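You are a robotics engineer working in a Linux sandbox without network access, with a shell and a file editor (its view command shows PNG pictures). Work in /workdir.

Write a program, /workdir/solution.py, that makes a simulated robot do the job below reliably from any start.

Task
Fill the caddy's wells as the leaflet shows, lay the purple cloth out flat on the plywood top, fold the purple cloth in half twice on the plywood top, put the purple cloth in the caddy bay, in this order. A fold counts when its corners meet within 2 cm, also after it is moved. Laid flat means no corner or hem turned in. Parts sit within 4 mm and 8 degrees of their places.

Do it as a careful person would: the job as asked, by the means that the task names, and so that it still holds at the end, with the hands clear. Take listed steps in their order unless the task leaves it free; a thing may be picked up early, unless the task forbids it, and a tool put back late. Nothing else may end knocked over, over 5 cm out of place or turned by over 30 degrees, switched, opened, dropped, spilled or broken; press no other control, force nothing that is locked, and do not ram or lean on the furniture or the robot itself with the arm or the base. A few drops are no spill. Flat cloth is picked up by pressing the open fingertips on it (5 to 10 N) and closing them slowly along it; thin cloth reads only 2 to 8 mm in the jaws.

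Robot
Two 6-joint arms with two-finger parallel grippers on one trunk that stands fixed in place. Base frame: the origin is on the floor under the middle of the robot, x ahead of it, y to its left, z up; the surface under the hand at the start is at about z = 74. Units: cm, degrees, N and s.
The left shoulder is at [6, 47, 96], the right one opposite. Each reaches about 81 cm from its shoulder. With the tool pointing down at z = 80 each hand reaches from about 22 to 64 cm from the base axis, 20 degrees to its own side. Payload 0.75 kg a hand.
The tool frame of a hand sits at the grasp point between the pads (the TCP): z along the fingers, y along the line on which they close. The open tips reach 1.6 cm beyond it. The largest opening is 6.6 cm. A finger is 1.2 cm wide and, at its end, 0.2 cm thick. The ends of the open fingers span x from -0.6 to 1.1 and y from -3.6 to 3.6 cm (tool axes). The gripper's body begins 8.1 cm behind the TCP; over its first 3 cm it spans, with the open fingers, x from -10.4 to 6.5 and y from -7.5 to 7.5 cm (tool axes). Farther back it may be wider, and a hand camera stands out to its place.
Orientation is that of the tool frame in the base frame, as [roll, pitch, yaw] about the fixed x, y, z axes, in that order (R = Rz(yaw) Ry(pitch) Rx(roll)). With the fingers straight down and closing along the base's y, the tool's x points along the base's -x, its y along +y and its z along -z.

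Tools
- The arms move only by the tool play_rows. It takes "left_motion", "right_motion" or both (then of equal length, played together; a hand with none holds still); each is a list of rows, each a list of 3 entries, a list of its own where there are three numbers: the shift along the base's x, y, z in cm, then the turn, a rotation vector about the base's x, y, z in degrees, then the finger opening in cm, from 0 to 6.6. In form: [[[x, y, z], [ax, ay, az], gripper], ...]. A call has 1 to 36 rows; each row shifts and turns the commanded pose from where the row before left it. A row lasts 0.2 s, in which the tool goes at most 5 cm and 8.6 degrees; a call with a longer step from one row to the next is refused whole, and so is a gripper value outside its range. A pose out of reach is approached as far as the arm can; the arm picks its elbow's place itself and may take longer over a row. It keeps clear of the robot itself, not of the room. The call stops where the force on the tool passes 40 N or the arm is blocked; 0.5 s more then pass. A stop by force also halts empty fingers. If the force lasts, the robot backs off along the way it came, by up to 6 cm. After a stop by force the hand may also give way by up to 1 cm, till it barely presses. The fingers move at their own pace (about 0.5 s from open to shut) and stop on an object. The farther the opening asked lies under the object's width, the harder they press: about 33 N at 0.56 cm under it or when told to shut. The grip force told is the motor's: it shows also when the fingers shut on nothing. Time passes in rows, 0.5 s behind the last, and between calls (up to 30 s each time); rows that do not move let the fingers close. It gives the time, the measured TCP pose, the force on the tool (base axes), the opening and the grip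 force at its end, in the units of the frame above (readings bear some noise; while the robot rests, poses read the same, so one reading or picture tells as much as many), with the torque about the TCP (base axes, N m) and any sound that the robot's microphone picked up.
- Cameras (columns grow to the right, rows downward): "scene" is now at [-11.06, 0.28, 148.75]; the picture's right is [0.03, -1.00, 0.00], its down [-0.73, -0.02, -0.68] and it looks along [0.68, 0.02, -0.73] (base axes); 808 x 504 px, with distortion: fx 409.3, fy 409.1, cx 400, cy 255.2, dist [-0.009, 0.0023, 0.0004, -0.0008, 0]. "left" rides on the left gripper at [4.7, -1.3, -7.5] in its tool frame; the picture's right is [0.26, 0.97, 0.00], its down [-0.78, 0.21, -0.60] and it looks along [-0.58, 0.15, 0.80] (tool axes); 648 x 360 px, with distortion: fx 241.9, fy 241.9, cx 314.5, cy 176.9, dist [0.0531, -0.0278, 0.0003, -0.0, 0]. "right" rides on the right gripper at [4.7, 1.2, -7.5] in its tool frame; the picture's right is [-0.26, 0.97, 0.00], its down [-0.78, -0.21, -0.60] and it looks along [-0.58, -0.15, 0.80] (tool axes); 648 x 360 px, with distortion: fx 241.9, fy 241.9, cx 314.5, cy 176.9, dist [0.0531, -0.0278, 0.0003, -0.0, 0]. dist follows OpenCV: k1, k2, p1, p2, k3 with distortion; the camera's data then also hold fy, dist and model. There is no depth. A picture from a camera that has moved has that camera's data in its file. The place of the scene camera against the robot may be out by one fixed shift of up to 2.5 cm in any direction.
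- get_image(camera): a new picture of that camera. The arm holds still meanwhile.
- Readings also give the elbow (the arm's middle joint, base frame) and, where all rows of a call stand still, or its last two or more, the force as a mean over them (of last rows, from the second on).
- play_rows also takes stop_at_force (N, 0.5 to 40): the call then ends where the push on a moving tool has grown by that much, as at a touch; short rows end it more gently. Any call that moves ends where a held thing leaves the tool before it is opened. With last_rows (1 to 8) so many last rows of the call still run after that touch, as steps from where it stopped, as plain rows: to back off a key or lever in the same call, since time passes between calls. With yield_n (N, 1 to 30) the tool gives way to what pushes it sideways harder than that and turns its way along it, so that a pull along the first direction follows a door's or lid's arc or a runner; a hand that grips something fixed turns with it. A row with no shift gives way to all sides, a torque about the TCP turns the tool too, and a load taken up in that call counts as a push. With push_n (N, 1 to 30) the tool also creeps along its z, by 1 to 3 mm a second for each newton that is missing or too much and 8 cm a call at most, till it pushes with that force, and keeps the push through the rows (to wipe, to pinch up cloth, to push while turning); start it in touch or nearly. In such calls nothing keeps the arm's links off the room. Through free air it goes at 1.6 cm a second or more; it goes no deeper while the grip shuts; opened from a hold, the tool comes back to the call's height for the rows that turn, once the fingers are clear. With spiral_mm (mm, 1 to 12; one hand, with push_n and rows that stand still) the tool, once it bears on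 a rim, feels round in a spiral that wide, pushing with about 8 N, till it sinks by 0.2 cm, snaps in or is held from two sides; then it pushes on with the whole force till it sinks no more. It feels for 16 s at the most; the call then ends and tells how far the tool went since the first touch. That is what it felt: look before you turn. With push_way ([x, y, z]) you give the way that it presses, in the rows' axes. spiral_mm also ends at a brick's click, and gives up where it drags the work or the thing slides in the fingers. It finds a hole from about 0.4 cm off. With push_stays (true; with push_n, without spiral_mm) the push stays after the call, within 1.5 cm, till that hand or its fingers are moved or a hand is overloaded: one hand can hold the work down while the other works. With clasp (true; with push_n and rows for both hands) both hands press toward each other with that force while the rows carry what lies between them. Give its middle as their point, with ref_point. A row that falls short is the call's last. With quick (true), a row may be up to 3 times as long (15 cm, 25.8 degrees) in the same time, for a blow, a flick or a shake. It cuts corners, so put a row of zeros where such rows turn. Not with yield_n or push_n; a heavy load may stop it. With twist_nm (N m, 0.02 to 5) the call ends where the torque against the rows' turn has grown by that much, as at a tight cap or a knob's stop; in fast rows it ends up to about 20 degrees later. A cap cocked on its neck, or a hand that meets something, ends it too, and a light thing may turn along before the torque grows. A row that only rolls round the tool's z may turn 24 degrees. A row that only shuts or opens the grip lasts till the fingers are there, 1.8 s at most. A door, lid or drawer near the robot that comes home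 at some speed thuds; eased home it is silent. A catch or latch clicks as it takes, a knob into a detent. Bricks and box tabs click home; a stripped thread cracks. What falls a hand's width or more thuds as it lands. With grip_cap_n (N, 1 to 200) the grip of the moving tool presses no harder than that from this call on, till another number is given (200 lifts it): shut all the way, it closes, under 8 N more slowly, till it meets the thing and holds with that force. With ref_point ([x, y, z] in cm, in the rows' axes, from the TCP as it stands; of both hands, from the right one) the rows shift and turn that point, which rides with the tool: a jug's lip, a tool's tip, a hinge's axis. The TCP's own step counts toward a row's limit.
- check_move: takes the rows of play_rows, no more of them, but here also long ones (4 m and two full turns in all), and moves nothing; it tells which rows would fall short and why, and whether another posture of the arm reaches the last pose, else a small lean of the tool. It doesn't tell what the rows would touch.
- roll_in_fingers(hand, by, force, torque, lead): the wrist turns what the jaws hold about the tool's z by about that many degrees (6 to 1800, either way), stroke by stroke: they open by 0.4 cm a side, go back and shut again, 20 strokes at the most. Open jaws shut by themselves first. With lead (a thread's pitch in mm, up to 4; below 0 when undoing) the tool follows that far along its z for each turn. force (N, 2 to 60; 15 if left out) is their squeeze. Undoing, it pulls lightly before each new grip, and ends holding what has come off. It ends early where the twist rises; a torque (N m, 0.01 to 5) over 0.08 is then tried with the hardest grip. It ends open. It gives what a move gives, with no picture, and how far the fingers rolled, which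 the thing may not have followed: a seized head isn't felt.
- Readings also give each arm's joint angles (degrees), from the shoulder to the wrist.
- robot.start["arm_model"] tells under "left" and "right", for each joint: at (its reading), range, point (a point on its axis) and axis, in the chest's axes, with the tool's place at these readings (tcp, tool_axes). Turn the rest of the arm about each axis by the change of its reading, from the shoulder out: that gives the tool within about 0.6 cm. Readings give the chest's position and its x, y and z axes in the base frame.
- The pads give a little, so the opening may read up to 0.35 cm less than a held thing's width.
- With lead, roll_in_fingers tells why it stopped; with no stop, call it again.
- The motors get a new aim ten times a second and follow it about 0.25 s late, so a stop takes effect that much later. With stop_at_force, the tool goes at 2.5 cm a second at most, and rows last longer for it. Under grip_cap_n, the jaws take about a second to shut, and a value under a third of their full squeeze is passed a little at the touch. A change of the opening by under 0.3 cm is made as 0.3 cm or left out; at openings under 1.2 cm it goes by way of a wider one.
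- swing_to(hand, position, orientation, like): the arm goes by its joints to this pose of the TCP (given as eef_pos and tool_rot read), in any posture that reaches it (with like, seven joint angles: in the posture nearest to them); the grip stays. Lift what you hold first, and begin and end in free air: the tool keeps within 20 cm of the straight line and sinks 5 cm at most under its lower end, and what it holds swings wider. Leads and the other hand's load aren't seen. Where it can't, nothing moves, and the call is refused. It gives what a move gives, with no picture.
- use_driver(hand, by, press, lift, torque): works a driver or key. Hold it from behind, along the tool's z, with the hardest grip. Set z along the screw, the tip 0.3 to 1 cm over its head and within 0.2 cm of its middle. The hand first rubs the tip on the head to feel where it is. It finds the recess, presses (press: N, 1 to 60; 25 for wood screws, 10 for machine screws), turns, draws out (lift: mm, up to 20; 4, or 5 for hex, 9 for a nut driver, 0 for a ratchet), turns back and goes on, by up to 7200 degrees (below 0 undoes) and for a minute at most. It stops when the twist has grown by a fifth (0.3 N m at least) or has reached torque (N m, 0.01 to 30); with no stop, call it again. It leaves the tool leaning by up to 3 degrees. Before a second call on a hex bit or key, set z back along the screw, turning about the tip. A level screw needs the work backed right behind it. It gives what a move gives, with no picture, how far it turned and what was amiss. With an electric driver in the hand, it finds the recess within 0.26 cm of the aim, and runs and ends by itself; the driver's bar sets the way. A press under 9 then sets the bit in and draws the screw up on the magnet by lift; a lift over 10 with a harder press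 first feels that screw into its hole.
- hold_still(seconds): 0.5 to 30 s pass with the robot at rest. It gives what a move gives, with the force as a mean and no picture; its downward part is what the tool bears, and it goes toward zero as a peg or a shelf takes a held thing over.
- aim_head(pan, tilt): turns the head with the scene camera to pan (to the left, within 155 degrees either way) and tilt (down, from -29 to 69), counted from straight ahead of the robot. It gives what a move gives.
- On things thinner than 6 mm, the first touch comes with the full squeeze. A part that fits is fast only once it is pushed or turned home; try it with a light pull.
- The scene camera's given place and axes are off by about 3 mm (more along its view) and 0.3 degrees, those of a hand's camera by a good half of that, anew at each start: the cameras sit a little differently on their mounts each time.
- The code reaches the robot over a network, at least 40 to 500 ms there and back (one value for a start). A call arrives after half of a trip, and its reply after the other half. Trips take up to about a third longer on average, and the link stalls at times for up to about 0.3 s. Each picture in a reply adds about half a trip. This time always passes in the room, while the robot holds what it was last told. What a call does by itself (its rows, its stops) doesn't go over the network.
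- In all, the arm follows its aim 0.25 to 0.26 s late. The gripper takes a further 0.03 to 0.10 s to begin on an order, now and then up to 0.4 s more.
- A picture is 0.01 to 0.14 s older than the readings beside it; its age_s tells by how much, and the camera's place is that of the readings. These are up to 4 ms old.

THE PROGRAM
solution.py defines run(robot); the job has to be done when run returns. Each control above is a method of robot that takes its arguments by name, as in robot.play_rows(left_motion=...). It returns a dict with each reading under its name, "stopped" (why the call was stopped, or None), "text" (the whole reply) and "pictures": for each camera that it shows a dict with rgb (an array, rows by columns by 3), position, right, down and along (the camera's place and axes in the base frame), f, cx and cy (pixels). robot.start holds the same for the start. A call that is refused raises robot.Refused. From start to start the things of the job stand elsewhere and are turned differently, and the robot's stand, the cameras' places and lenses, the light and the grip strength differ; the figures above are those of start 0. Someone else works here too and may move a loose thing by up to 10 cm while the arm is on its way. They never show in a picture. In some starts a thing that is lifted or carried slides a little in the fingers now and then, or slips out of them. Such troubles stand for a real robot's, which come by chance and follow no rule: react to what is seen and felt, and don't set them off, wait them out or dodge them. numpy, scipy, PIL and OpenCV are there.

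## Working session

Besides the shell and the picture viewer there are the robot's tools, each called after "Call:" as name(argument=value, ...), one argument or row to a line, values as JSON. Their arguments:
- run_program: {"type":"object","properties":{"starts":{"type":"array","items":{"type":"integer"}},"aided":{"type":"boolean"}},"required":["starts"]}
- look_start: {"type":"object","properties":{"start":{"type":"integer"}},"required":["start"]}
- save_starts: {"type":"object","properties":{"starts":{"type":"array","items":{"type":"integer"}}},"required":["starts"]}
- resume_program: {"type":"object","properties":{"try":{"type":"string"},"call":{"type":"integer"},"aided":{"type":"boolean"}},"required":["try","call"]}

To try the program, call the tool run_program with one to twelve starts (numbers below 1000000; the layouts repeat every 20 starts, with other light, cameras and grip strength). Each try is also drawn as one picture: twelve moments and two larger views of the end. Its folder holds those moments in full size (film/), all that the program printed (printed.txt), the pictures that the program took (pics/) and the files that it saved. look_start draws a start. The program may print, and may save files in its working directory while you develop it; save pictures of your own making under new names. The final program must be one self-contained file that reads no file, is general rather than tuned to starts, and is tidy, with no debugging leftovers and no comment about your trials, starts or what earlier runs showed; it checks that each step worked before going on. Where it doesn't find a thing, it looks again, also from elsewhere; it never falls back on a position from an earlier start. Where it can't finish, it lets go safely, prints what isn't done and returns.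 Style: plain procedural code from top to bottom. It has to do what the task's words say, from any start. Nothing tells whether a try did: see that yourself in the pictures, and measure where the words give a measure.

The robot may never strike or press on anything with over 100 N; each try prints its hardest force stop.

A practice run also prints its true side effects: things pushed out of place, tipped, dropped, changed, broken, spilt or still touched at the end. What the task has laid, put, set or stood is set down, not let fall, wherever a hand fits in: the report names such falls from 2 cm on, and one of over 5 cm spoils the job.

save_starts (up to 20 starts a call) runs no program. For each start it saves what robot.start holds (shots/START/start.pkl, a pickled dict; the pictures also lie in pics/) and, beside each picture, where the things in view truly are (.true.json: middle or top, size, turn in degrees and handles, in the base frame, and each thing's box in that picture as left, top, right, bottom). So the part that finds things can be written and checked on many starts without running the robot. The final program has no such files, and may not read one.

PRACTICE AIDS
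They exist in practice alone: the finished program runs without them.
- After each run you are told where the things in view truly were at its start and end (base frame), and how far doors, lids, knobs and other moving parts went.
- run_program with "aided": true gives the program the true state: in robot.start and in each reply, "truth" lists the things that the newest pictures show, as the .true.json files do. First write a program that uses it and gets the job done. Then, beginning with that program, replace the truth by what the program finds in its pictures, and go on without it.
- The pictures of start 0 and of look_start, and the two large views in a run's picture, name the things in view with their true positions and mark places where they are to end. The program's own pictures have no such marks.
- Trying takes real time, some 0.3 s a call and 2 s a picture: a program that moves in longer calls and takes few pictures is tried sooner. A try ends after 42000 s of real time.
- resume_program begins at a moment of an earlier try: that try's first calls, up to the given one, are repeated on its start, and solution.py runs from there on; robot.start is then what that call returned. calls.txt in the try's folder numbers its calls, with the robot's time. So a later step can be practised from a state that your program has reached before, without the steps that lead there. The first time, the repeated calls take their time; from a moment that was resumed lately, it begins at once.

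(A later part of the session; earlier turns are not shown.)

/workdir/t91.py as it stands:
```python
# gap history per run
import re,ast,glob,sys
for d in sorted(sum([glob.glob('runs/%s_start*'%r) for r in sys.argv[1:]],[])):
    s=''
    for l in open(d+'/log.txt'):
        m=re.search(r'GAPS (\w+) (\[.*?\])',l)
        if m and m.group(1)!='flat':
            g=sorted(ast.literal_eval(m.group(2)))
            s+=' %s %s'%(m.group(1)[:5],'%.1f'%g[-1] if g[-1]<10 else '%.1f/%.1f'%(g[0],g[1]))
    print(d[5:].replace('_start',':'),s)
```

```bash
cd /workdir && cat src/touch.py src/clothsee.py src/dev.py; cat exp_k8.py; for f in packet main fold flatten; do diff tmp/src_v18/$f.py src/$f.py | head -120; done
```

```text
# ------------------------------------------------------ touching the cloth

THINNEST_HOLD, NEAREST_X, SHOVE_OPENING = 0.08, 27.0, 4.0
DOWNWARD = [0, 0, -1]


def fingertips(job, hand):
    pos, rot = tool_pose(job, hand)
    return pos + rot @ TIP


def holds_cloth(job, hands):
    return all(job[hand]["opening"] > THINNEST_HOLD for hand in hands)


def tip_pose(job, xy, height, rot):
    """The pose with the fingertips' lower edge at this height over the top."""
    return at_height(xy, job["table"] + height + 0.5 * abs(rot[2, 0])) - rot @ TIP, rot


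def reaching_pose(job, hand, xy, height, rot):
    """The same, with the tool leaning to or from the shoulder as far as the arm's reach demands."""
    axis = np.cross(at_height(unit(xy - SHOULDER[hand][:2]), 0), UP)
    best = (-np.inf,)
    for lean in sorted(range(-30, 88, 3), key=abs):
        pose = tip_pose(job, xy, height, rot_vec(axis * lean) @ rot)
        best = max(best, (joint_margin(joints_at(job, hand, *pose)), pose), key=lambda choice: choice[0])
        if best[0] > 1:
            break
    return best[1]


def awkwardness(job, hand, pose, opening):
    """Grows as a pose on the top gets near the joints' bounds, or the hand near anything but the cloth."""
    q = joints_at(job, hand, *pose)
    if joint_margin(q) < -2:
        return 200 - joint_margin(q)
    points = pose[0] + hand_points(opening) @ pose[1].T
    body = points[-len(BODY_POINTS):]
    room = min(clearance(job, points).min(), caddy_distance(job, points).min(),
               np.maximum(body[:, 2] - job["table"], -inside_top(job, body)).min() - 1)
    return (0.03 * abs(q[5]) + 15 * max(0, 0.5 - joint_margin(q)) + 60 * max(0, 0.8 - room)
            + 4 * max(0, PLATFORM[1][0] - points[:, 0].min()))


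def pinch_rot(job, hand, xy, azimuth, swings=(0,)):
    """The cost and the orientation of the best pinch at xy; it raises a ridge along azimuth, or one of the swings from it."""
    best = (np.inf,)
    for cost, swing, tilt in sorted((0.6 * abs(wrap(swing, 180)) + 0.5 * abs(tilt), swing, tilt)
                                    for swing in swings for tilt in range(-32, 41, 4)):
        if cost < best[0]:
            rot = tool_rot(azimuth + swing, tilt)
            best = min(best, (cost + awkwardness(job, hand, tip_pose(job, xy, 0, rot), FULL_OPEN), rot), key=lambda choice: choice[0])
    return best


def touch_down(job, poses, opening, tolerance):
    """Lower the open fingertips to just over these poses, again and again until they are true along their line of closing."""
    move_together(job, {hand: [raised(backed(pose, 2), 3)] for hand, pose in poses.items()}, dict.fromkeys(poses, opening), rest=1)
    aims = dict(poses)
    for _ in range(4):
        move_together(job, {hand: [raised(pose, 2), raised(pose, 0.6)] for hand, pose in aims.items()}, step=1.5, rest=2)
        misses = {hand: tool_pose(job, hand)[0] - pose[0] for hand, pose in poses.items()}
        note("touch", [miss.round(2).tolist() for miss in misses.values()])
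        if all(abs(misses[hand] @ pose[1][:, 1]) < tolerance and np.linalg.norm(misses[hand][:2]) < 4 * tolerance for hand, pose in poses.items()):
            break
        aims = {hand: (pos - 0.8 * misses[hand] * [1, 1, 0], rot) for hand, (pos, rot) in aims.items()}


def stroke(job, hands, force, goal, drift=(0, 0, 0)):
    """Press the fingertips on the cloth and open or close them slowly along it, while the hand goes on by drift. Gives why it stopped early, or None."""
    opening = job[hands[0]]["grip"]
    grips = np.linspace(opening, goal, 2 + int(abs(opening - goal)))[1:]
    rows = [(np.array(drift) / len(grips), np.zeros(3), grip) for grip in grips]
    return play_together(job, dict.fromkeys(hands, still_rows(opening, 1 + force // 2) + rows + still_rows(goal, 1)),
                         push_n=force, push_way=DOWNWARD, grip_cap_n=200)


def lift_off(job, poses):
    """A press leaves the hands told to be deeper than they are: raise them to these poses till that has run out."""
    for _ in range(4):
        move_together(job, {hand: [pose] for hand, pose in poses.items()}, step=2.5, rest=2)
        low = max(pose[0][2] - tool_pose(job, hand)[0][2] for hand, pose in poses.items())
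        note("lifted", [(tool_pose(job, hand)[0] - pose[0]).round(1).tolist() for hand, pose in poses.items()])
        resync(job, poses)
        if low < 0.7:
            break


def gather(job, hands, force):
    """Pinch up the cloth between the open fingertips. Gives whether they hold it."""
    if stroke(job, hands, force, 0.0):
        play_together(job, dict.fromkeys(hands, still_rows(0, 2)))
    note("gathered", [(fingertips(job, h).round(2).tolist(), job[h]["opening"], job[h]["force"].tolist()) for h in hands])
    return holds_cloth(job, hands)


def carry(job, paths, **options):
    """Move hands that hold the cloth, going on where only a part of it has slid out. Gives whether they still hold it."""
    for _ in range(4):
        if not move_together(job, paths, **options) or not holds_cloth(job, paths):
            break
        hand = next(iter(paths))
        places = np.array([pos for pos, _ in paths[hand]])
        far = np.linalg.norm(places - tool_pose(job, hand)[0], axis=1)
        near = int(np.argmin(far))
        passed = near + 1 < len(far) and far[near + 1] < np.linalg.norm(places[near + 1] - places[near])
        paths = {hand: path[near + passed:] for hand, path in paths.items()}
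    note("carried", [(fingertips(job, h).round(1).tolist(), job[h]["opening"]) for h in paths])
    return holds_cloth(job, paths)


def let_go(job, hands, way, opening):
    """Open the fingers a little and draw them off the cloth, upward and along way."""
    play_together(job, {hand: still_rows(opening, 2) for hand in hands})
    poses = {hand: aimed_pose(job, hand) for hand in hands}
    paths = {hand: [reaching_pose(job, hand, (pos + rot @ TIP)[:2] + way * far, (pos + rot @ TIP)[2] - job["table"] + high, rot)
                    for far, high in ((0.5, 2.2), (1.5, 5), (1.5, 10))] for hand, (pos, rot) in poses.items()}
    if move_together(job, paths, step=2.5):
        move_together(job, {hand: path[-1:] for hand, path in paths.items()}, step=2.5)


def slide(job, start, end, hand="left", height=0.1):
    """Press a hand's shut fingers on the cloth at start, where it is this high, and draw it along to end."""
    places = np.linspace(start, end, 4)
    paths = [[reaching_pose(job, hand, xy, height, tool_rot(azimuth)) for xy in places] for azimuth in range(-120, 121, 30)]
    path = min(paths, key=lambda poses: sum(awkwardness(job, hand, pose, 0) for pose in poses))
    cross_to(job, hand, reaching_pose(job, hand, start, height + 7, path[0][1]), 0)
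    move(job, hand, [raised(path[0], 2.5), path[0]], step=2.5)
    move(job, hand, [path[0]] * 2 + path, step=2.8, rest=1, push_n=6, push_way=DOWNWARD)
    note("slid", fingertips(job, hand) - at_height(end, job["table"]))
    pos, rot = aimed_pose(job, hand)
    move(job, hand, [reaching_pose(job, hand, (pos + rot @ TIP)[:2], height + higher, rot) for higher in (3, 9)])


def shove(job, start, yaw, swing, end, back=0.0):
    """Press the left hand's open fingertips on the cloth at start, turn it by swing and push it to end, and then back by so much."""
    azimuths = [yaw + 90 + flip + np.linspace(0, swing, 2 + int(abs(swing) / 40)) for flip in (0, -180)]
    paths = [[tip_pose(job, start, 0.3, tool_rot(azimuth)) for azimuth in turn] + [tip_pose(job, end, 0.3, tool_rot(turn[-1]))]
             for turn in azimuths]
    path = min(paths, key=lambda poses: sum(awkwardness(job, "left", pose, SHOVE_OPENING) for pose in poses))
    pressing = {"step": 2.2, "turn": 8.3, "rest": 2, "push_n": 12, "push_way": DOWNWARD}
    cross_to(job, "left", raised(path[0], 6), SHOVE_OPENING)
    move(job, "left", [raised(path[0], 2.5), path[0]], step=2.5, rest=1)
    goal = fingertips(job, "left")[:2] + end - start
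    move(job, "left", [path[0]] * 3 + path, **pressing)
    short = at_height(goal - fingertips(job, "left")[:2], 0)
    if abs(short[1]) > 0.2:
        pos, rot = aimed_pose(job, "left")
        move(job, "left", [(pos + short, rot)], **pressing)
    note("shoved", short, goal - fingertips(job, "left")[:2], vec_rot(tool_pose(job, "left")[1] @ path[-1][1].T))
    if back:
        _flaps(job, "over", ["left"], 0, True)  # DEV
        pos, rot = aimed_pose(job, "left")
        move(job, "left", [(pos - [0, back, 0], rot)], **pressing)
    pose = aimed_pose(job, "left")
    move(job, "left", [raised(pose, 3), raised(pose, 9)], rest=2)
    resync(job, ["left"])


# -------------------------------------------------------- seeing the cloth

CLOTH_SIDE = 30.0
HALF = CLOTH_SIDE / 2


def neutral_of(cam):
    """The camera's colour cast, read from the grey things in the picture."""
    values = tints(cam, 0)[::3, ::3].reshape(-1, 2)
    neutral = np.zeros(2)
    for width in (0.2, 0.12, 0.08):
        near = values[np.linalg.norm(values - neutral, axis=1) < width]
        if len(near) > 100:
            neutral = np.median(near, 0)
    return neutral.astype(np.float32)


def purple_mask(cam):
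    """The pixels of the largest purple thing in the picture."""
    red, blue = np.moveaxis(tints(cam, neutral_of(cam)), 2, 0)
    loose = cv2.morphologyEx(((blue > 0.08) & (red > 0.03)).astype(np.uint8), cv2.MORPH_OPEN, np.ones((2, 2), np.uint8))
    loose = np.roll(loose, (-1, -1), (0, 1)) | loose
    loose &= ((blue > 0.08) & (red > 0.03))
    count, labels = cv2.connectedComponents(cv2.morphologyEx(loose, cv2.MORPH_CLOSE, np.ones((3, 3), np.uint8)))
    sure = np.bincount(labels[(blue > 0.3) & (red > 0.14) & (red < blue + 0.15)], minlength=count)
    sure[0] = 0
    return ndimage.binary_fill_holes((sure > max(40, 0.15 * sure.max()))[labels]).astype(np.uint8)


def outline_of(cam, z):
    """The cloth's outline on the level plane z: points 0.25 cm apart, anticlockwise; None if it isn't in view."""
    smooth = cv2.GaussianBlur(cv2.resize(purple_mask(cam) * 255, None, fx=3, fy=3, interpolation=cv2.INTER_LINEAR), (0, 0), 1.2)
    contours, _ = cv2.findContours((smooth > 110).astype(np.uint8), cv2.RETR_EXTERNAL, cv2.CHAIN_APPROX_NONE)
    if not contours:
        return None
    points = on_plane(cam, (max(contours, key=cv2.contourArea)[:, 0] - 1) / 3, z)[:, :2]
    if cv2.contourArea(points.astype(np.float32), True) < 0:
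        points = points[::-1]
    points = ndimage.gaussian_filter1d(points, 1.5, axis=0, mode="wrap")
    along = np.r_[0, np.cumsum(np.linalg.norm(np.roll(points, -1, 0) - points, axis=1))]
    steps = np.arange(0, along[-1], 0.25)
    return np.stack([np.interp(steps, along[:-1], points[:, k], period=along[-1]) for k in (0, 1)], 1)


def area_of(outline):
    return cv2.contourArea(outline.astype(np.float32))


def middle_of(outline):
    moments = cv2.moments(outline.astype(np.float32))
    return np.array([moments["m10"], moments["m01"]]) / max(moments["m00"], 1e-6)


def tips_of(outline, arm=3.5, bluntest=142):
    """The outline's outward corners: place, opening angle and the direction into the cloth."""
    span = int(arm / 0.25)
    ahead, behind = np.roll(outline, -span, 0) - outline, np.roll(outline, span, 0) - outline
    angle = np.degrees(np.arctan2(ahead[:, 0] * behind[:, 1] - ahead[:, 1] * behind[:, 0], np.sum(ahead * behind, 1))) % 360
    found = np.flatnonzero((angle == ndimage.minimum_filter1d(angle, span + 1, mode="wrap")) & (angle < bluntest))
    return [{"xy": outline[k], "angle": float(angle[k]), "inward": heading(ahead[k]) + angle[k] / 2, "index": int(k)}
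            for k in found]


def squares_for(outline, seen):
    """Where the cloth would lie with its flaps opened, as middles and yaws: the likeliest first, then those nearly as likely."""
    tangent = np.roll(outline, -4, 0) - np.roll(outline, 4, 0)
    tangent /= np.maximum(np.linalg.norm(tangent, axis=1, keepdims=True), 1e-6)
    found = []
    for yaw in np.arange(-45, 45, 1.0):
        points, along = turned(outline, -yaw), np.abs(turned(tangent, -yaw))
        choices = []
        for values, slant in zip(points.T, along.T):
            shifts = np.array([values.min() + HALF, values.max() - HALF])[:, None] + np.outer([1, -1], np.arange(-0.2, 1.5, 0.1))
            beyond = np.abs(values - shifts[..., None]) - HALF
            on_hems = 0.25 * np.sum(np.exp(-(beyond / 0.7) ** 2) * (slant < 0.3) * seen - np.clip(beyond - 0.8, 0, 3), -1)
            choices.append([(merits.max(), tried[np.argmax(merits)]) for merits, tried in zip(on_hems, shifts)])
        found += [(a + b, yaw, x, y) for a, x in choices[0] for b, y in choices[1]]
    found.sort(reverse=True)
    return [(turned([x, y], yaw), yaw) for score, yaw, x, y in found
            if score > found[0][0] - 5 and not 0 < abs(wrap(yaw - found[0][1], 90)) < 5]


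def normals_of(outline, span=12):
    ahead = np.roll(outline, -span, 0) - np.roll(outline, span, 0)
    return turned(ahead / np.maximum(np.linalg.norm(ahead, axis=1, keepdims=True), 1e-6), -90)


def lacks_of(outline, middle, yaw):
    """How far each point of the outline has to move outward to get to this square's hems."""
    points, normals = turned(outline - middle, -yaw), turned(normals_of(outline), -yaw)
    return np.maximum(np.min((HALF - np.sign(normals) * points) / np.maximum(np.abs(normals), 1e-3), 1), 0)


def depths_in(outline, points):
    contour = outline.astype(np.float32)
    return np.array([cv2.pointPolygonTest(contour, (float(x), float(y)), True) for x, y in points])


def edge_along(points, axis, expected, across, span):
    """Where on an axis an edge lies, read within span of a place across it, from the points nearest to that; nan if it isn't seen."""
    off = np.abs(points[:, 1 - axis] - across)
    near = np.flatnonzero((np.abs(points[:, axis] - expected) < 2.0) & (off < span))
    return np.median(points[near[np.argsort(off[near])[:32]], axis]) if len(near) >= 8 else np.nan


def look_at_cloth(job):
    """The cloth's outline as the head sees it with the hands out of the way; None if it isn't found."""
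    rot = tool_rot(np.clip(heading(-aimed_pose(job, "left")[1][:, 0]), -60, 60))
    cross_to(job, "left", (PARK["left"] + [4, 0, -2], rot), rest=2)
    resync(job, ["left"])
    cam = scene_look(job)
    return outline_of(cam, job["table"] + 0.2)


def close_outline(job, hand, target, distance, rot):
    """The cloth's outline in the hand's camera, which looks at target; which of its points are true edges; and the picture."""
    poses = [viewing_pose(job, hand, at_height(target, job["table"]), distance, tool_rot(heading(-rot[:, 0]), tilt))
             for tilt in sorted(range(-30, 41, 5), key=abs)]
    cross_to(job, hand, max(poses, key=lambda pose: min(joint_margin(joints_at(job, hand, *pose)), 2)), FULL_OPEN, rest=2)
    resync(job, [hand])
    return outline_in_hand(job, hand)


def outline_in_hand(job, hand):
    cam = hand_look(job, hand)
    outline = outline_of(cam, job["table"] + 0.2)
    if outline is None:
< truncated lines 290-320 >
...e:
        _LOG[0] = open('log.txt', 'a')
    t = _REC[-1]['t'] if _REC else 0
    print('[%d %.0f %.0f]' % (len([r for r in _REC if r['name'] != 'start']), t, _time.time() - _T0),
          *[np.round(x, 2).tolist() if isinstance(x, (np.ndarray, float, np.floating)) else x for x in a], file=_LOG[0], flush=True)


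class _Spy:
    def __init__(self, robot):
        self._r = robot
        self.start = robot.start
        self.Refused = robot.Refused
        self.truth = {}
        self._f = open('rec.pkl', 'wb')
        self._keep('start', {}, robot.start)

    def _keep(self, name, k, r):
        d = {a: b for a, b in r.items() if a != 'pictures'}
        d['pictures'] = {c: {a: b for a, b in p.items() if a != 'rgb'} for c, p in (r.get('pictures') or {}).items()}
        rec = dict(name=name, args=k, reply=d, t=r.get('t', _REC[-1]['t'] if _REC else 0), real=_time.time() - _T0)
        for t in r.get('truth') or []:
            self.truth[t['name']] = t
        _REC.append(rec)
        _pickle.dump(rec, self._f)
        self._f.flush()

    def __getattr__(self, name):
        fn = getattr(self._r, name)

        def call(**k):
            r = fn(**k)
            self._keep(name, k, r)
            return r
        return call


_NAMES = {'tin': 'wax tin', 'blue': 'pocket lube can', 'green': 'tyre sealant bottle', 'red': 'chrome polish bottle', 'teal': 'visor spray bottle', 'orange': 'touch-up paint bottle', 'white': 'spare bulb case'}


def _shift(job):
    if 'shift' not in job:
        T = job['robot'].truth
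        if 'care kit caddy' not in T: return np.zeros(3)
        job['shift'] = job['caddy']['pos'] - at_height(T['care kit caddy']['centre'], 74)
    return job['shift']


def part_error(job, name, pos, rot):
    t = job['robot'].truth.get(_NAMES[name])
    if not t: return None
    return (pos + rot[:, 2] * PARTS[name][-1][2] / 2 - _shift(job) - t['centre']).round(2).tolist(), t['tilt'], round(wrap(heading(rot[:, 0]) - t['yaw'] - 90, part_symmetry(name) or 1e-3))


def well_error(job, name):
    T = job['robot'].truth
    if _NAMES[name] not in T or 'care kit caddy' not in T: return None
    t, c = T[_NAMES[name]], T['care kit caddy']
    local = rot_z(-c['yaw'] - 90) @ (np.array(t['centre']) - c['centre']) - [*WELLS[name][0], PARTS[name][-1][2] / 2 - 1.1]
    return local.round(2).tolist(), t['tilt'], round(wrap(t['yaw'] - c['yaw'], part_symmetry(name) or 1e-3)), 'caddy', c['centre'][:2], c['yaw']


_LAYOUTS = {0: [45.9, 27.6], 1: [45.6, 29.3], 2: [45.5, 37.0], 3: [39.1, 26.7], 4: [45.1, 33.6], 5: [37.9, 32.3], 6: [42.4, 11.0], 7: [36.8, 22.0], 8: [52.5, 27.5], 9: [46.6, 23.2], 10: [47.3, 30.5], 11: [46.6, 36.1], 12: [46.9, 21.9], 13: [53.2, 22.3], 14: [48.6, 28.3], 15: [36.0, 13.9], 16: [48.1, 30.4], 17: [47.9, 20.8], 18: [43.3, 26.2], 19: [51.8, 28.7]}


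def _layout(job):
    t = job['robot'].truth.get('purple cloth')
    return min(_LAYOUTS, key=lambda k: np.linalg.norm(np.subtract(_LAYOUTS[k], t['centre'][:2]))) if t else 0


def _corners(job):
    t = job['robot'].truth.get('purple cloth')
    return None if not t else np.array(t['own_corners']) + _shift(job)


def _see(job, share, span, idle):
    c = _corners(job)
    if c is None: return note('SEE', share, span, idle)
    t = job['robot'].truth['purple cloth']
    note('SEE', share, span, idle, 'open', t['lies_open'], 'top', t['top_z'], c.round(1), 'sides', np.linalg.norm(c - np.roll(c, 1, 0), axis=1).round(1))


def _spots(job, spots):
    c = _corners(job)
    if c is None: return
    for h, s in spots.items():
        d = np.linalg.norm(c[:, :2] - s, axis=1)
        note('SPOT', h, s, 'to corners', d.round(2))


def _gaps(job, tag):
    c = _corners(job)
    if c is None: return
    note('GAPS', tag, [round(float(np.linalg.norm(c[i] - c[j])), 1) for i, j in ((0, 1), (2, 3), (0, 3), (1, 2), (0, 2), (1, 3))], c.round(1), 'top', job['robot'].truth['purple cloth']['top_z'])


def _peek(job, tag, hands=()):
    for h in hands: hand_look(job, h)
    scene_look(job)
    _gaps(job, tag)
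    note('PEEK', tag, [(h, fingertips(job, h).round(1).tolist(), job[h]['opening']) for h in HANDS])


def _closeups(job, hand, xy, yaw, tag):
    rot = pinch_rot(job, hand, xy, yaw, range(0, 360, 15))[1]
    close_outline(job, hand, xy, 22, rot)
    _gaps(job, tag)


def _flaps(job, tag, hands, yaw, look=False):
    if look:
        for h in hands: hand_look(job, h)
        scene_look(job)
    c = _corners(job)
    if c is None: return
    for h in hands:
        tip = fingertips(job, h)
        local = np.c_[turned(c[:, :2] - tip[:2], -yaw), c[:, 2] - 74.1]
        near = np.argsort(np.linalg.norm(local[:, :2], axis=1))[:2] if len(hands) > 1 else range(4)
        note('FLAPS', tag, h, 'tip', tip.round(1), 'hold', job[h]['opening'], ' '.join('%s%s' % ('ABCD'[k], local[k].round(1).tolist()) for k in sorted(near)), 'top', job['robot'].truth['purple cloth']['top_z'])


def _corner_truth(job, xy):
    c = _corners(job)
    if c is None: return
    k = np.argmin(np.linalg.norm(c[:, :2] - xy, axis=1))
    note('   true', 'ABCD'[k], 'off %.2f high %.1f' % (np.linalg.norm(c[k, :2] - xy), c[k, 2] - 74.1), c[k, :2] - xy)


def _curling(job, edge):
    hand_look(job, 'left')
    c = _corners(job)
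    pos, rot = tool_pose(job, 'left')
    outer = pos + rot @ (TIP + [0, job['left']['opening'] / 2, 0])
    note('CURLING outer', outer - [0, edge, 74], 'force', job['left']['force'], 'corner', c is not None and c[np.argmax(c[:, 1])] - [outer[0], edge, 74.1],
         'edge err', job['robot'].truth and edge - _shift(job)[1] - job['robot'].truth.get('plywood top', {'top': [0, np.nan]})['top'][1] - 65)


DEV_LIMIT = 1700


def _variant(job):
    note('LAYOUT', _layout(job))
    return dict(skip=False)
6a7,8
> # The jaws count the layers at the corners: a tip that is turned in makes one more. The most that one, two and four layers read.
> THICKEST = {1: 0.18, 2: 0.29, 4: 0.45}
110,111c112,126
< def grip_faces(job, spot, *attitude):
<     """Shut the left hand on the cloth that stands out at this spot of the edge, the lower finger rising along the top's side."""
---
> def easiest(job, choices, poses_of):
>     """The choice whose poses are least awkward for the left hand; each choice begins with its own cost."""
>     costs = [choice[0] + sum(max(awkwardness(job, "left", pose, 1.0) - 5, 0) for pose in poses_of(*choice[1:])) for choice in choices]
>     note("easiest", min(costs), choices[int(np.argmin(costs))])
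>     return choices[int(np.argmin(costs))][1:]
> 
> 
> def face_attitude(job, spot, yaw, slants):
>     """The handiest lean, and the handiest of these slants, for a grip at this spot of the edge."""
>     choices = [(0.3 * abs(lean - FACE_LEAN) + 0.1 * slant, lean, slant) for lean in range(45, 81, 5) for slant in slants]
>     return easiest(job, choices, lambda lean, slant: [below_rim(job, spot, 4, -2.3, yaw, lean, slant)])
> 
> 
> def grip_faces(job, spot, attitude):
>     """Close the left hand on the cloth that stands out at this spot of the edge, the lower finger rising along the top's side."""
121d135
<     return THINNEST_HOLD < job["left"]["opening"] < 2.0
124,128c138,142
< def easiest(job, choices, poses_of):
<     """The choice whose poses are least awkward for the left hand; each choice begins with its own cost."""
<     costs = [choice[0] + sum(max(awkwardness(job, "left", pose, 1.0) - 5, 0) for pose in poses_of(*choice[1:])) for choice in choices]
<     note("easiest", min(costs), choices[int(np.argmin(costs))])
<     return choices[int(np.argmin(costs))][1:]
---
> def leave_faces(job, spot, attitude):
>     """Open the left hand at this spot of the edge and take it away, leaving the cloth as it lies."""
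>     set_grip(job, "left", 2.0)
>     move(job, "left", [below_rim(job, spot, 1.2, -2.3, *attitude)], FACE_OPENING, step=0.6, rest=2)
>     move(job, "left", [below_rim(job, spot, 4, height, *attitude) for height in (-2.3, 2.5)], step=2.5)
138,139c152,178
< def take_by_faces(job, box, quarters, overhang, across, slants):
<     """Push the folded cloth over the edge and grip it there, so far across from its middle line. Gives its box and the hand's slant, or None."""
---
> def lifting_path(job, yaw, slant):
>     """The poses in which the cloth is lifted from a grip at the edge."""
>     spot = fingertips(job, "left")[:2]
>     return [face_pose(job, spot - direction(yaw + 90) * far, high, yaw, lean, slant)
>             for far, high, lean in ((1.75, 5, 45), (6, 11.5, 22), (12, 18, 12))]
> 
> 
> def unfold(job, spot, attitude):
>     """Work the jaws outward from their grip till they hold only what stands out farthest, and draw the cloth out by that."""
>     out, stride = 0.8, 0.3
>     for _ in range(14):
>         out += stride
>         set_grip(job, "left", 2.0)
>         move(job, "left", [face_pose(job, spot + [0, out], 0.2, *attitude)], step=0.5, rest=1)
>         set_grip(job, "left", 0, 3)
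>         note("UNFOLD", out, fingertips(job, "left")[1] - spot[1], job["left"]["opening"])
>         if not holds_cloth(job, ["left"]):
>             stride = -0.2
>         elif stride < 0 or job["left"]["opening"] < THICKEST[1]:
>             break
>     draw_out(job, lifting_path(job, attitude[0], attitude[2]), 0)
> 
> 
> def take_by_faces(job, box, quarters, overhang, across, slants, thickest):
>     """Push the folded cloth over the edge and grip it there, so far across from its middle line. Gives its box and the hand's slant.
> 
>     The corners on that side are felt first; if they are too thick, the cloth is unfolded. Gives None then, or if the grip fails."""
145,149c184,196
<         along, line = direction(box[1] + 90), box[0] + turned([across, 0], box[1])
<         spot = line + along * (edge - line[1]) / along[1]
<         choices = [(0.3 * abs(lean - FACE_LEAN) + 0.1 * slant, lean, slant) for lean in range(45, 81, 5) for slant in slants]
<         lean, slant = easiest(job, choices, lambda lean, slant: [below_rim(job, spot, 4, -2.3, box[1], lean, slant)])
<         if grip_faces(job, spot, box[1], lean, slant):
---
>         yaw, along = box[1], direction(box[1] + 90)
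>         lines = [box[0] + turned([far, 0], yaw) for far in (math.copysign(box[2][0] / 2 - 1.3, across), across)]
>         corners, spot = (line + along * (edge - line[1]) / along[1] for line in lines)
>         attitude = (yaw, *face_attitude(job, corners, yaw, (0, 10, 20, -10)))
>         grip_faces(job, corners, attitude)
>         note("GAUGE", job["left"]["opening"], thickest); _gaps(job, "gauge")
>         if job["left"]["opening"] > thickest:
>             unfold(job, corners, attitude)
>             return None
>         leave_faces(job, corners, attitude)
>         lean, slant = face_attitude(job, spot, yaw, slants)
>         grip_faces(job, spot, (yaw, lean, slant))
>         if THINNEST_HOLD < job["left"]["opening"] < 2.0:
162c209
< def fold_again(job, box):
---
> def fold_again(job, box, thickest):
164c211
<     taken = take_by_faces(job, box, 0, HEM_OVERHANG, 2.0, (0, 10, 20))
---
>     taken = take_by_faces(job, box, 0, HEM_OVERHANG, 2.0, (0, 10, 20), thickest)
200c247
< def put_in_bay(job, box, quarters):
---
> def put_in_bay(job, box, quarters, thickest):
207c254
<     taken = take_by_faces(job, box, quarters, overhang, across, [slant])
---
>     taken = take_by_faces(job, box, quarters, overhang, across, [slant], thickest)
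214,215c261
<     path = [face_pose(job, spot - along * far, high, yaw, lean, slant) for far, high, lean in ((1.75, 5, 45), (6, 11.5, 22), (12, 18, 12))]
<     laying = bay_path(job, turned(spot - middle, -yaw), short, slant)
---
>     path, laying = lifting_path(job, yaw, slant), bay_path(job, turned(spot - middle, -yaw), short, slant)
11c11
< def fold_twice(job, middle, yaw):
---
> def fold_twice(job, middle, yaw, slack):
17c17
<     box = fold_again(job, strip) if measures(strip, (13.3, 28.3), (16.3, 31.2)) else None
---
>     box = fold_again(job, strip, THICKEST[2] + slack) if measures(strip, (13.3, 28.3), (16.3, 31.2)) else None
26c26
<     for _ in range(6):
---
>     for slack in (0, 0, 0.01, 0.02, 0.5, 0.5, 0.5):
35c35
<             undone, box, quarters = "the cloth is not folded and put in the bay", fold_twice(job, *flat), 2
---
>             undone, box, quarters = "the cloth is not folded and put in the bay", fold_twice(job, *flat, slack), 2
37c37
<             if put_in_bay(job, box, quarters):
---
>             if put_in_bay(job, box, quarters, THICKEST[4] + slack):
155,161c155,156
< def hang_and_lay(job, tip):
<     """Lift the cloth by a tip till it hangs free, and draw it out on the top with its flaps underneath. Gives where the tip was left."""
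<     tip = closer_tip(job, tip)
<     rot = None if tip is None else pinch_tip(job, tip)
<     if rot is None:
<         return None
<     azimuth = wrap(180 + heading(-rot[:, 0]) - tip["inward"])
---
> def draw_out(job, lifting, azimuth):
>     """Lift the held cloth through these poses and on till it hangs free, and draw it out on the top. Gives where it was let go, or None."""
165,166c160
<     path = [reaching_pose(job, "left", fingertips(job, "left")[:2], 16, rot)]
<     path += [reaching_pose(job, "left", middle + way * far, height, laying) for far, height in ((-23.5, 39), (-4.5, 21), (14.5, 3), (17.5, 1))]
---
>     path = [reaching_pose(job, "left", middle + way * far, height, laying) for far, height in ((-23.5, 39), (-4.5, 21), (14.5, 3), (17.5, 1))]
168c162
<     held = carry(job, {"left": path}, step=4.2)
---
>     held = carry(job, {"left": lifting + path}, step=4.2)
172a167,176
> def hang_and_lay(job, tip):
>     """Pinch the cloth at a tip and draw it out with its flaps underneath. Gives where the tip was left, or None."""
>     tip = closer_tip(job, tip)
>     rot = None if tip is None else pinch_tip(job, tip)
>     if rot is None:
>         return None
>     lifted = reaching_pose(job, "left", fingertips(job, "left")[:2], 16, rot)
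>     return draw_out(job, [lifted], wrap(180 + heading(-rot[:, 0]) - tip["inward"]))
> 
> 
329c333
<     """Take the crease out of the corner that points toward aim by bending it back over the top's left edge. Gives whether it got there."""
---
>     """Open out the corner that points toward aim by bending it down at the top's left edge. Gives whether it got there."""
335,336c339
<         end = np.array([corner[0], edge - 2.3])
<         shove(job, corner + 9.3 * direction(inward), wrap(inward + 90), wrap(-90 - inward), end, 2.3)
---
>         shove(job, corner + 9.3 * direction(inward), wrap(inward + 90), wrap(-90 - inward), np.array([corner[0], edge - 2.3]), 2.3)
338,339c341,345
<         opposite = end - [0, 2 * CORNER_REACH - 11]
<         slide(job, opposite, opposite - [0, 12])
---
>         outline = look_at_cloth(job)
>     if sight and outline is not None:
>         opposite = outline[np.argmin(outline[:, 1])]
>         start = opposite + 4 * unit(middle_of(outline) - opposite)
>         slide(job, start, start - [0, 12])
```

```bash
cd /workdir && python3 t91.py 041 044 045 2>&1 | cut -c1-220; python3 t106.py 041 044 045 2>&1 | cut -c1-260
```

```text
041:101  fold1 0.4/0.7 shove 0.4/0.6 fold2 2.7 turne 2.7 turne 2.8 shove 2.7 shove 2.6 bay 2.1 end 2.1
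041:102  end 3.7/9.3
041:103  fold1 1.0/1.1 shove 1.0/1.4 fold2 1.6 turne 1.6 turne 1.6 shove 1.8 shove 1.7 bay 1.7 end 1.7
041:107  fold1 0.7/2.3 shove 0.6/2.3 shove 0.7/2.1 fold2 1.9 turne 1.6 turne 1.6 shove 1.7 bay 0.8 end 0.8
041:108  end 7.8/9.1
041:109  fold1 0.7/0.9 shove 0.7/1.0 shove 0.8/1.1 fold2 1.1 turne 1.2 turne 1.2 shove 1.2 shove 1.1 bay 1.2 end 1.2
041:111  end 2.8/8.1
041:112  fold1 28.9/28.9 fold2 28.9/28.9 end 24.1/26.2
041:113  fold1 0.5/0.5 shove 0.6/1.1 fold2 0.8 turne 0.9 turne 0.9 shove 1.3 bay 1.0 end 1.0
041:115  fold1 0.5/2.2 shove 0.4/2.1 fold2 2.1 turne 2.3 turne 2.3 shove 2.3 shove 2.2 bay 3.1 end 3.1
041:116  fold1 0.5/0.6 shove 0.5/0.7 fold2 0.8 turne 0.7 turne 0.7 shove 0.8 shove 0.7 bay 0.8 end 0.8
041:119  fold1 0.4/0.5 shove 0.4/0.5 fold2 1.5 turne 1.4 turne 1.3 shove 1.3 shove 1.3 bay 0.8 end 0.8
044:140  fold1 0.3/1.9 shove 0.4/1.8 shove 0.4/1.9 shove 0.4/2.2 fold2 2.1 turne 2.3 turne 2.4 shove 2.5 bay 2.5 end 2.5
044:141  fold1 0.3/0.9 fold2 0.3/0.9 fold1 0.5/1.5 fold2 0.5/1.5 fold1 0.6/1.0 shove 0.6/1.5 shove 0.5/1.5 fold2 1.1 turne 1.0 turne 1.0 shove 1.1 shove 1.0 bay 1.4 end 1.4
044:142  fold1 0.7/1.3 shove 0.7/1.3 fold2 1.3 turne 1.2 turne 1.2 shove 1.3 bay 1.5 end 1.5
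044:143  fold1 0.4/1.2 shove 0.4/1.2 fold2 1.4 turne 1.3 turne 1.2 shove 1.2 shove 1.4 bay 1.1 end 1.1
044:144  fold1 0.7/0.9 shove 0.8/0.9 fold2 1.7 turne 1.6 turne 1.6 shove 1.7 shove 1.6 bay 1.3 end 1.3
044:145  fold1 0.5/2.5 shove 0.6/2.4 fold2 2.3 turne 2.2 turne 2.2 shove 2.3 bay 2.1 bay 2.1 end 2.1
044:146  fold1 0.3/0.7 shove 0.3/0.6 fold2 1.0 turne 0.9 turne 0.9 shove 1.1 shove 1.2 bay 1.1 bay 1.4 end 1.4
044:147  fold1 0.5/0.8 shove 0.5/1.1 fold2 1.6 turne 1.6 turne 1.5 shove 1.6 shove 1.5 bay 0.9 end 0.9
044:148  fold1 0.4/0.8 shove 0.4/0.7 fold2 1.3 turne 1.3 turne 1.2 shove 1.3 bay 1.0 end 1.0
044:149  fold1 0.8/0.8 shove 0.8/1.0 fold2 0.9 turne 1.3 turne 1.5 shove 2.0 shove 2.0 bay 2.2 end 2.2
044:150  fold1 0.3/1.6 shove 0.2/1.6 fold2 1.5 turne 1.5 turne 1.3 shove 1.2 shove 1.6 bay 1.2 end 1.2
044:151  end 5.7/17.9
045:152  surve 28.5/29.1 fold1 0.8/0.9 shove 0.8/0.8 fold2 1.4 turne 1.3 turne 1.3 shove 1.4 shove 1.4 bay 1.0 end 1.0
045:153  surve 28.8/29.1 fold1 0.3/0.5 shove 0.4/0.7 fold2 0.9 turne 1.2 turne 1.0 shove 1.2 bay 1.3 end 1.3
045:154  surve 29.1/29.4 surve 28.6/28.9 fold1 0.7/2.6 shove 0.9/2.6 fold2 2.7 turne 2.8 turne 3.0 shove 3.2 bay 3.7 end 3.7
045:155  surve 29.1/29.2 fold1 0.2/2.0 shove 0.2/2.2 fold2 2.5 turne 2.3 turne 2.1 shove 2.1 bay 2.6 end 2.6
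045:156  surve 28.9/29.2 fold1 0.6/0.6 shove 0.6/0.7 fold2 0.9 turne 0.9 turne 0.8 shove 1.4 shove 1.3 bay 1.3 end 1.3
045:157  surve 28.5/28.9 fold1 0.3/0.7 shove 0.2/0.7 fold2 3.1 turne 3.1 turne 3.2 shove 3.7 bay 3.4 end 3.4
045:158  surve 29.1/29.2 fold1 0.6/2.5 shove 0.7/2.5 shove 0.7/2.4 fold2 3.2 turne 3.1 turne 3.1 shove 3.0 bay 2.5 end 2.5
045:159  surve 28.8/29.1 fold1 0.5/0.5 shove 0.5/0.5 fold2 1.4 turne 1.3 turne 1.2 shove 1.3 shove 2.0 bay 1.8 end 1.8
045:160  surve 28.9/29.0 surve 28.9/29.0 surve 28.6/28.7 fold1 0.6/0.7 shove 0.6/1.1 fold2 1.7 turne 1.5 turne 1.6 shove 2.5 shove 2.1 bay 1.9 end 1.9
045:161  surve 29.2/29.5 fold1 0.5/0.8 shove 0.4/0.7 fold2 1.2 turne 0.9 turne 0.9 shove 0.9 shove 0.8 bay 0.8 end 0.8
045:162  surve 29.3/29.5 fold1 0.4/1.0 shove 0.4/1.0 fold2 1.1 turne 0.8 turne 0.8 shove 1.0 shove 0.9 bay 0.8 end 0.8
045:163  surve 28.5/29.2 fold1 0.4/0.7 shove 0.4/1.1 fold2 1.4 turne 1.4 turne 1.3 shove 1.3 bay 2.5 end 2.5
101 d5/0.8 b3/0.5 d7/0.4 b5/0.4 d3/0.2 HEM => B fL h0.8 l0.4 
103 d1/0.8 b3/1.1 d1/0.8 a1/0.3 c2/0.9 b1/0.2 b2/0.4 d2/0.2 <A in0.5 off0.7 z1.2> <A in0.3 off0.7 z1.3> <B in2.3 off4.6 z1.7> <A in0.2 off1.9 z1.6> =>  
107 d3/0.2 c3/0.2 a6/0.8 c3/0.2 b3/0.2 d3/0.2 => B nR h1.5 l1.0 
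109 d3/0.2 =>  
113 d3/0.2 b3/0.2 => D fR h0.8 l-0.4 
115 d2/0.4 b4/0.2 d2/0.3 HEM => B fR h1.1 l0.5 | D nL h2.3 l2.2** 
116 d5/0.3 b2/0.2 HEM =>  
119 d2/0.8 HEM =>  
140 d3/0.2 <B in1.4 off2.2 z0.0> => B nL h1.4 l1.9** 
141 d6/0.8 b3/0.3 d2/0.2 <D in0.8 off1.8 z0.9> => D nL h1.3 l0.7 
142 d1/0.8 b2/0.3 <C in0.2 off0.8 z1.0> a3/0.3 => D fR h1.4 l0.4 
143 d2/0.9 b3/0.4 <B in0.6 off1.2 z0.0> => B fL h0.8 l0.0 
144 d3/0.3 =>  
145 d3/0.3 b3/0.2 HEM <D in0.1 off1.0 z0.9> => B nR h0.8 l1.6** 
146 d4/0.4 b2/0.3 =>  
147 d4/0.9 => D fR h0.8 l0.1 
148 d3/1.1 b2/0.2 HEM <B in0.1 off1.6 z1.7> =>  
149 d3/0.2 => D fR h0.8 l0.1 
150 d2/0.3 => D fR h0.8 l-0.1 
152 d3/0.8 b3/0.2 HEM =>  [109, 95, 103, 110]
153 d6/0.8 b3/0.2 HEM =>  [101, 93, 98, 98]
154 d3/0.7 b3/0.1 d5/0.8 c3/0.3 <D in1.3 off1.8 z0.0> HEM HEM => D fR h4.0 l2.3** [101, 105, 99, 126]
155 d2/0.4 a5/0.9 c3/0.2 <D in3.0 off6.4 z0.0> => D fL h2.1 l1.9** [106, 104, 100, 115]
156 d4/0.9 b3/1.1 d3/0.2 d2/0.2 HEM => D nL h0.8 l0.6 [98, 98, 88, 93]
157 d4/0.8 a3/0.3 - b1/0.8 d5/0.9 - c3/0.2 - c3/0.2 HEM <B in1.3 off2.1 z0.0> => B fL h1.9 l0.0 [114, 101, 94, 92]
158 d3/0.3 => B nR h1.3 l2.5** [104, 98, 93, 87]
159 d2/0.8 a3/0.2 =>  [112, 90, 86, 97]
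160 d3/0.2 - a3/0.2 c7/0.9 d2/0.2 a3/0.2 <B in1.1 off1.1 z0.0> => B fR h0.8 l0.6 | D nL h0.8 l0.2 [100, 99, 87, 120]
161 d5/0.9 b2/0.1 a2/0.2 =>  [112, 105, 100, 106]
162 d1/0.8 b3/0.9 <D in0.3 off1.9 z1.6> =>  [93, 98, 99, 92]
163 d1/0.7 b3/0.8 a1/0.2 HEM => D fR h1.1 l-0.1 [90, 89, 93, 96]
```

```bash
cd /workdir && grep -n "def curl_up" -A48 tmp/src_v19/flatten.py; cat exp_v5.py; cat jobat.py
```

```text
328:def curl_up(job, x, edge):
329-    """Stand the corner that juts over the top's edge up between the slack jaws, and let it run out round the inner fingertip."""
330-    spot = np.array([x, edge])
331-    lean, slant = face_attitude(job, spot, 0, (0, 10, 20))
332-    grip_faces(job, spot, (0, lean, slant), 3.5, job['v'].get('gap', 0.5))
333-    last = job['v'].get('lean', 10)
334-    poses = [face_pose(job, spot + [0, out], high, 0, lean, slant) for out, high, lean in ((0.3, 0.6, 45), (0.3, 0.6, last), (5, 0.6, last), (5, 8, last))]
335-    move(job, "left", poses[:2], step=1.0, rest=1)
336-    _flaps(job, "stood", ["left"], 0, True)  # DEV
337-    move(job, "left", poses[2:3], step=0.8, rest=1)
338-    _flaps(job, "run out", ["left"], 0, True)  # DEV
339-    move(job, "left", poses[3:], rest=2)
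340-    resync(job, ["left"])
341-
342-
343-def push_corner(job, outline, aim, overhang, back):
344-    """Bring the corner that points toward aim to the top's left edge, and push it over by so much and back.
345-
346-    Gives its x, the edge's y and how far its tip fell short as seen from inside; or None."""
347-    brought = outline is not None and bring_to_edge(job, outline, corner_of, aim)
348-    sight = brought and look_at_corner(job, brought[1], brought[0] + 180, (180, 165, 195))
349-    if not sight:
350-        return None
351-    corner, inward, short, cam = sight
352-    edge = edge_in_hand(job, cam, corner[0], 3)
353-    shove(job, corner + 9.3 * direction(inward), wrap(inward + 90), wrap(-90 - inward), np.array([corner[0], edge + overhang - 9.3]), back)
354-    return corner[0], edge, short
355-
356-
357-def draw_back(job, far):
358-    """Draw the cloth so far off the top's left edge by its opposite corner."""
359-    outline = look_at_cloth(job)
360-    if outline is not None:
361-        corner = outline[np.argmin(outline[:, 1])]
362-        start = corner + 4 * unit(middle_of(outline) - corner)
363-        slide(job, start, start - [0, far])
364-
365-
366-def dress_corner(job, outline, aim, humped=False):
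367-    """Take the crease out of the corner that points toward aim by bending it back at the top's left edge. Gives whether it got there.
368-
369-    Bending it down opens any corner out. One that was turned under, which looks short from inside too, is then bent up."""
370-    pushed = push_corner(job, outline, aim, 7.0, 2.3)
371-    if pushed is None:
372-        return False
373-    curl_down(job, *pushed[:2])
374-    draw_back(job, 12)
375-    pushed = (humped or pushed[2] > 0.55) and push_corner(job, look_at_cloth(job), 90, 3.3, 0)
376-    if pushed:


DEV_LIMIT = 3000


def lift_test(job, leans):
    rots = {hand: aimed_pose(job, hand)[1] for hand in HANDS}
    spots = {hand: fingertips(job, hand)[:2] for hand in HANDS}
    line = spots["left"] - spots["right"]
    centre, half = (spots["left"] + spots["right"]) / 2, np.linalg.norm(line) / 2 + 0.15
    end = np.array([max(NEAREST_X + 1.5 + abs(rots["right"][2, 0]), near_edge(job) + 1.5), centre[1] + 1])
    stops = [(centre, heading(line), 11), (centre, heading(line), LAYING[0][1])] + [(end + [short, 0], 90, height) for short, height in LAYING]
    shares = (1, 1, 1, 1, 1, 1, 0.5, 0.2, 0)
    paths = {hand: [reaching_pose(job, hand, xy + side * half * direction(along), height, leans[hand](share) @ rot_z(along - heading(line)) @ rots[hand])
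                    for (xy, along, height), share in zip(stops, shares)] for hand, side in SIDES.items()}
    for hand in HANDS: note('TOOL', hand, [p[1][:, 2].round(2).tolist() for p in paths[hand]])
    for a, b, tag in ((0, 2, 'lifted'), (2, 4, 'hang 1'), (4, 5, 'landed')):
        carry(job, {hand: path[a:b] for hand, path in paths.items()}, step=2.8 if a < 4 else 2.2, rest=1)
        _flaps(job, tag, HANDS, 0)
    carry(job, {hand: path[5:] for hand, path in paths.items()}, step=2.2, rest=1)
    _flaps(job, "laid 1", HANDS, 0)
    let_go(job, HANDS, 0.8 * direction(180), 2.0)
    _gaps(job, 'fold1')


def run(robot):
    robot = _Spy(robot)
    first = robot.hold_still(seconds=0.5)
    job = resumed(robot)
    take_readings(job, first)
    lift_test(job, {'left': lambda s: rot_x(-30 * s), 'right': lambda s: np.eye(3)})
# jobat.py run:recindex ... -> tmp/res.py with the job as it was after that record; prints the call number to resume from
import sys,os,pickle,base64,numpy as np,traceback
from runlib import *
class Stop(BaseException): pass
def job_at(d,n):
    R=recs('/workdir/runs/'+d,False);G={}
    exec(compile(open('/workdir/runs/%s/solution.py'%d).read(),'s.py','exec'),G)
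    def give(r):
        for p in r['reply']['pictures'].values():
            if 'file' in p: getrgb(p)
        return r['reply']
    class Rb:
        class Refused(Exception): pass
        k=0
        def __getattr__(s,name):
            def call(**a):
                s.k+=1
                if s.k>n: raise Stop()
                assert R[s.k]['name']==name,(s.k,name,R[s.k]['name'])
                return give(R[s.k])
            return call
    rb=Rb();rb.start=give(R[0]);here=os.getcwd();os.chdir('/tmp')
    if os.path.exists('log.txt'): os.remove('log.txt')
    found={}
    def tracer(frame,event,arg):
        if event=='return' and frame.f_code.co_name in('new_job','resumed'): found['job']=arg
    sys.setprofile(tracer)
    try: G['run'](rb)
    except Stop: pass
    finally: sys.setprofile(None);os.chdir(here)
    job=found['job'];truth=job.pop('robot').truth
    calls=len(open('/workdir/runs/%s/calls.txt'%d).read().strip().split('\n'))
    return job,truth,calls-(len(R)-1)+n
if __name__=='__main__':
    out={}
    for a in sys.argv[1:]:
        d,n=a.split(':');job,truth,call=job_at(d,int(n))
        out[job['time']]=job;print(d,'resume at call',call,job['time'],truth['purple cloth']['own_corners'])
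    open('tmp/res.py','w').write('''
import base64 as _b64
_JOBS = %r


def resumed(robot):
    jobs = _pickle.loads(_b64.b64decode(_JOBS))
    job = jobs[min(jobs, key=lambda k: abs(robot.start['t'] - k))]
    job['robot'] = robot
    return job
'''%base64.b64encode(pickle.dumps(out)).decode())
```

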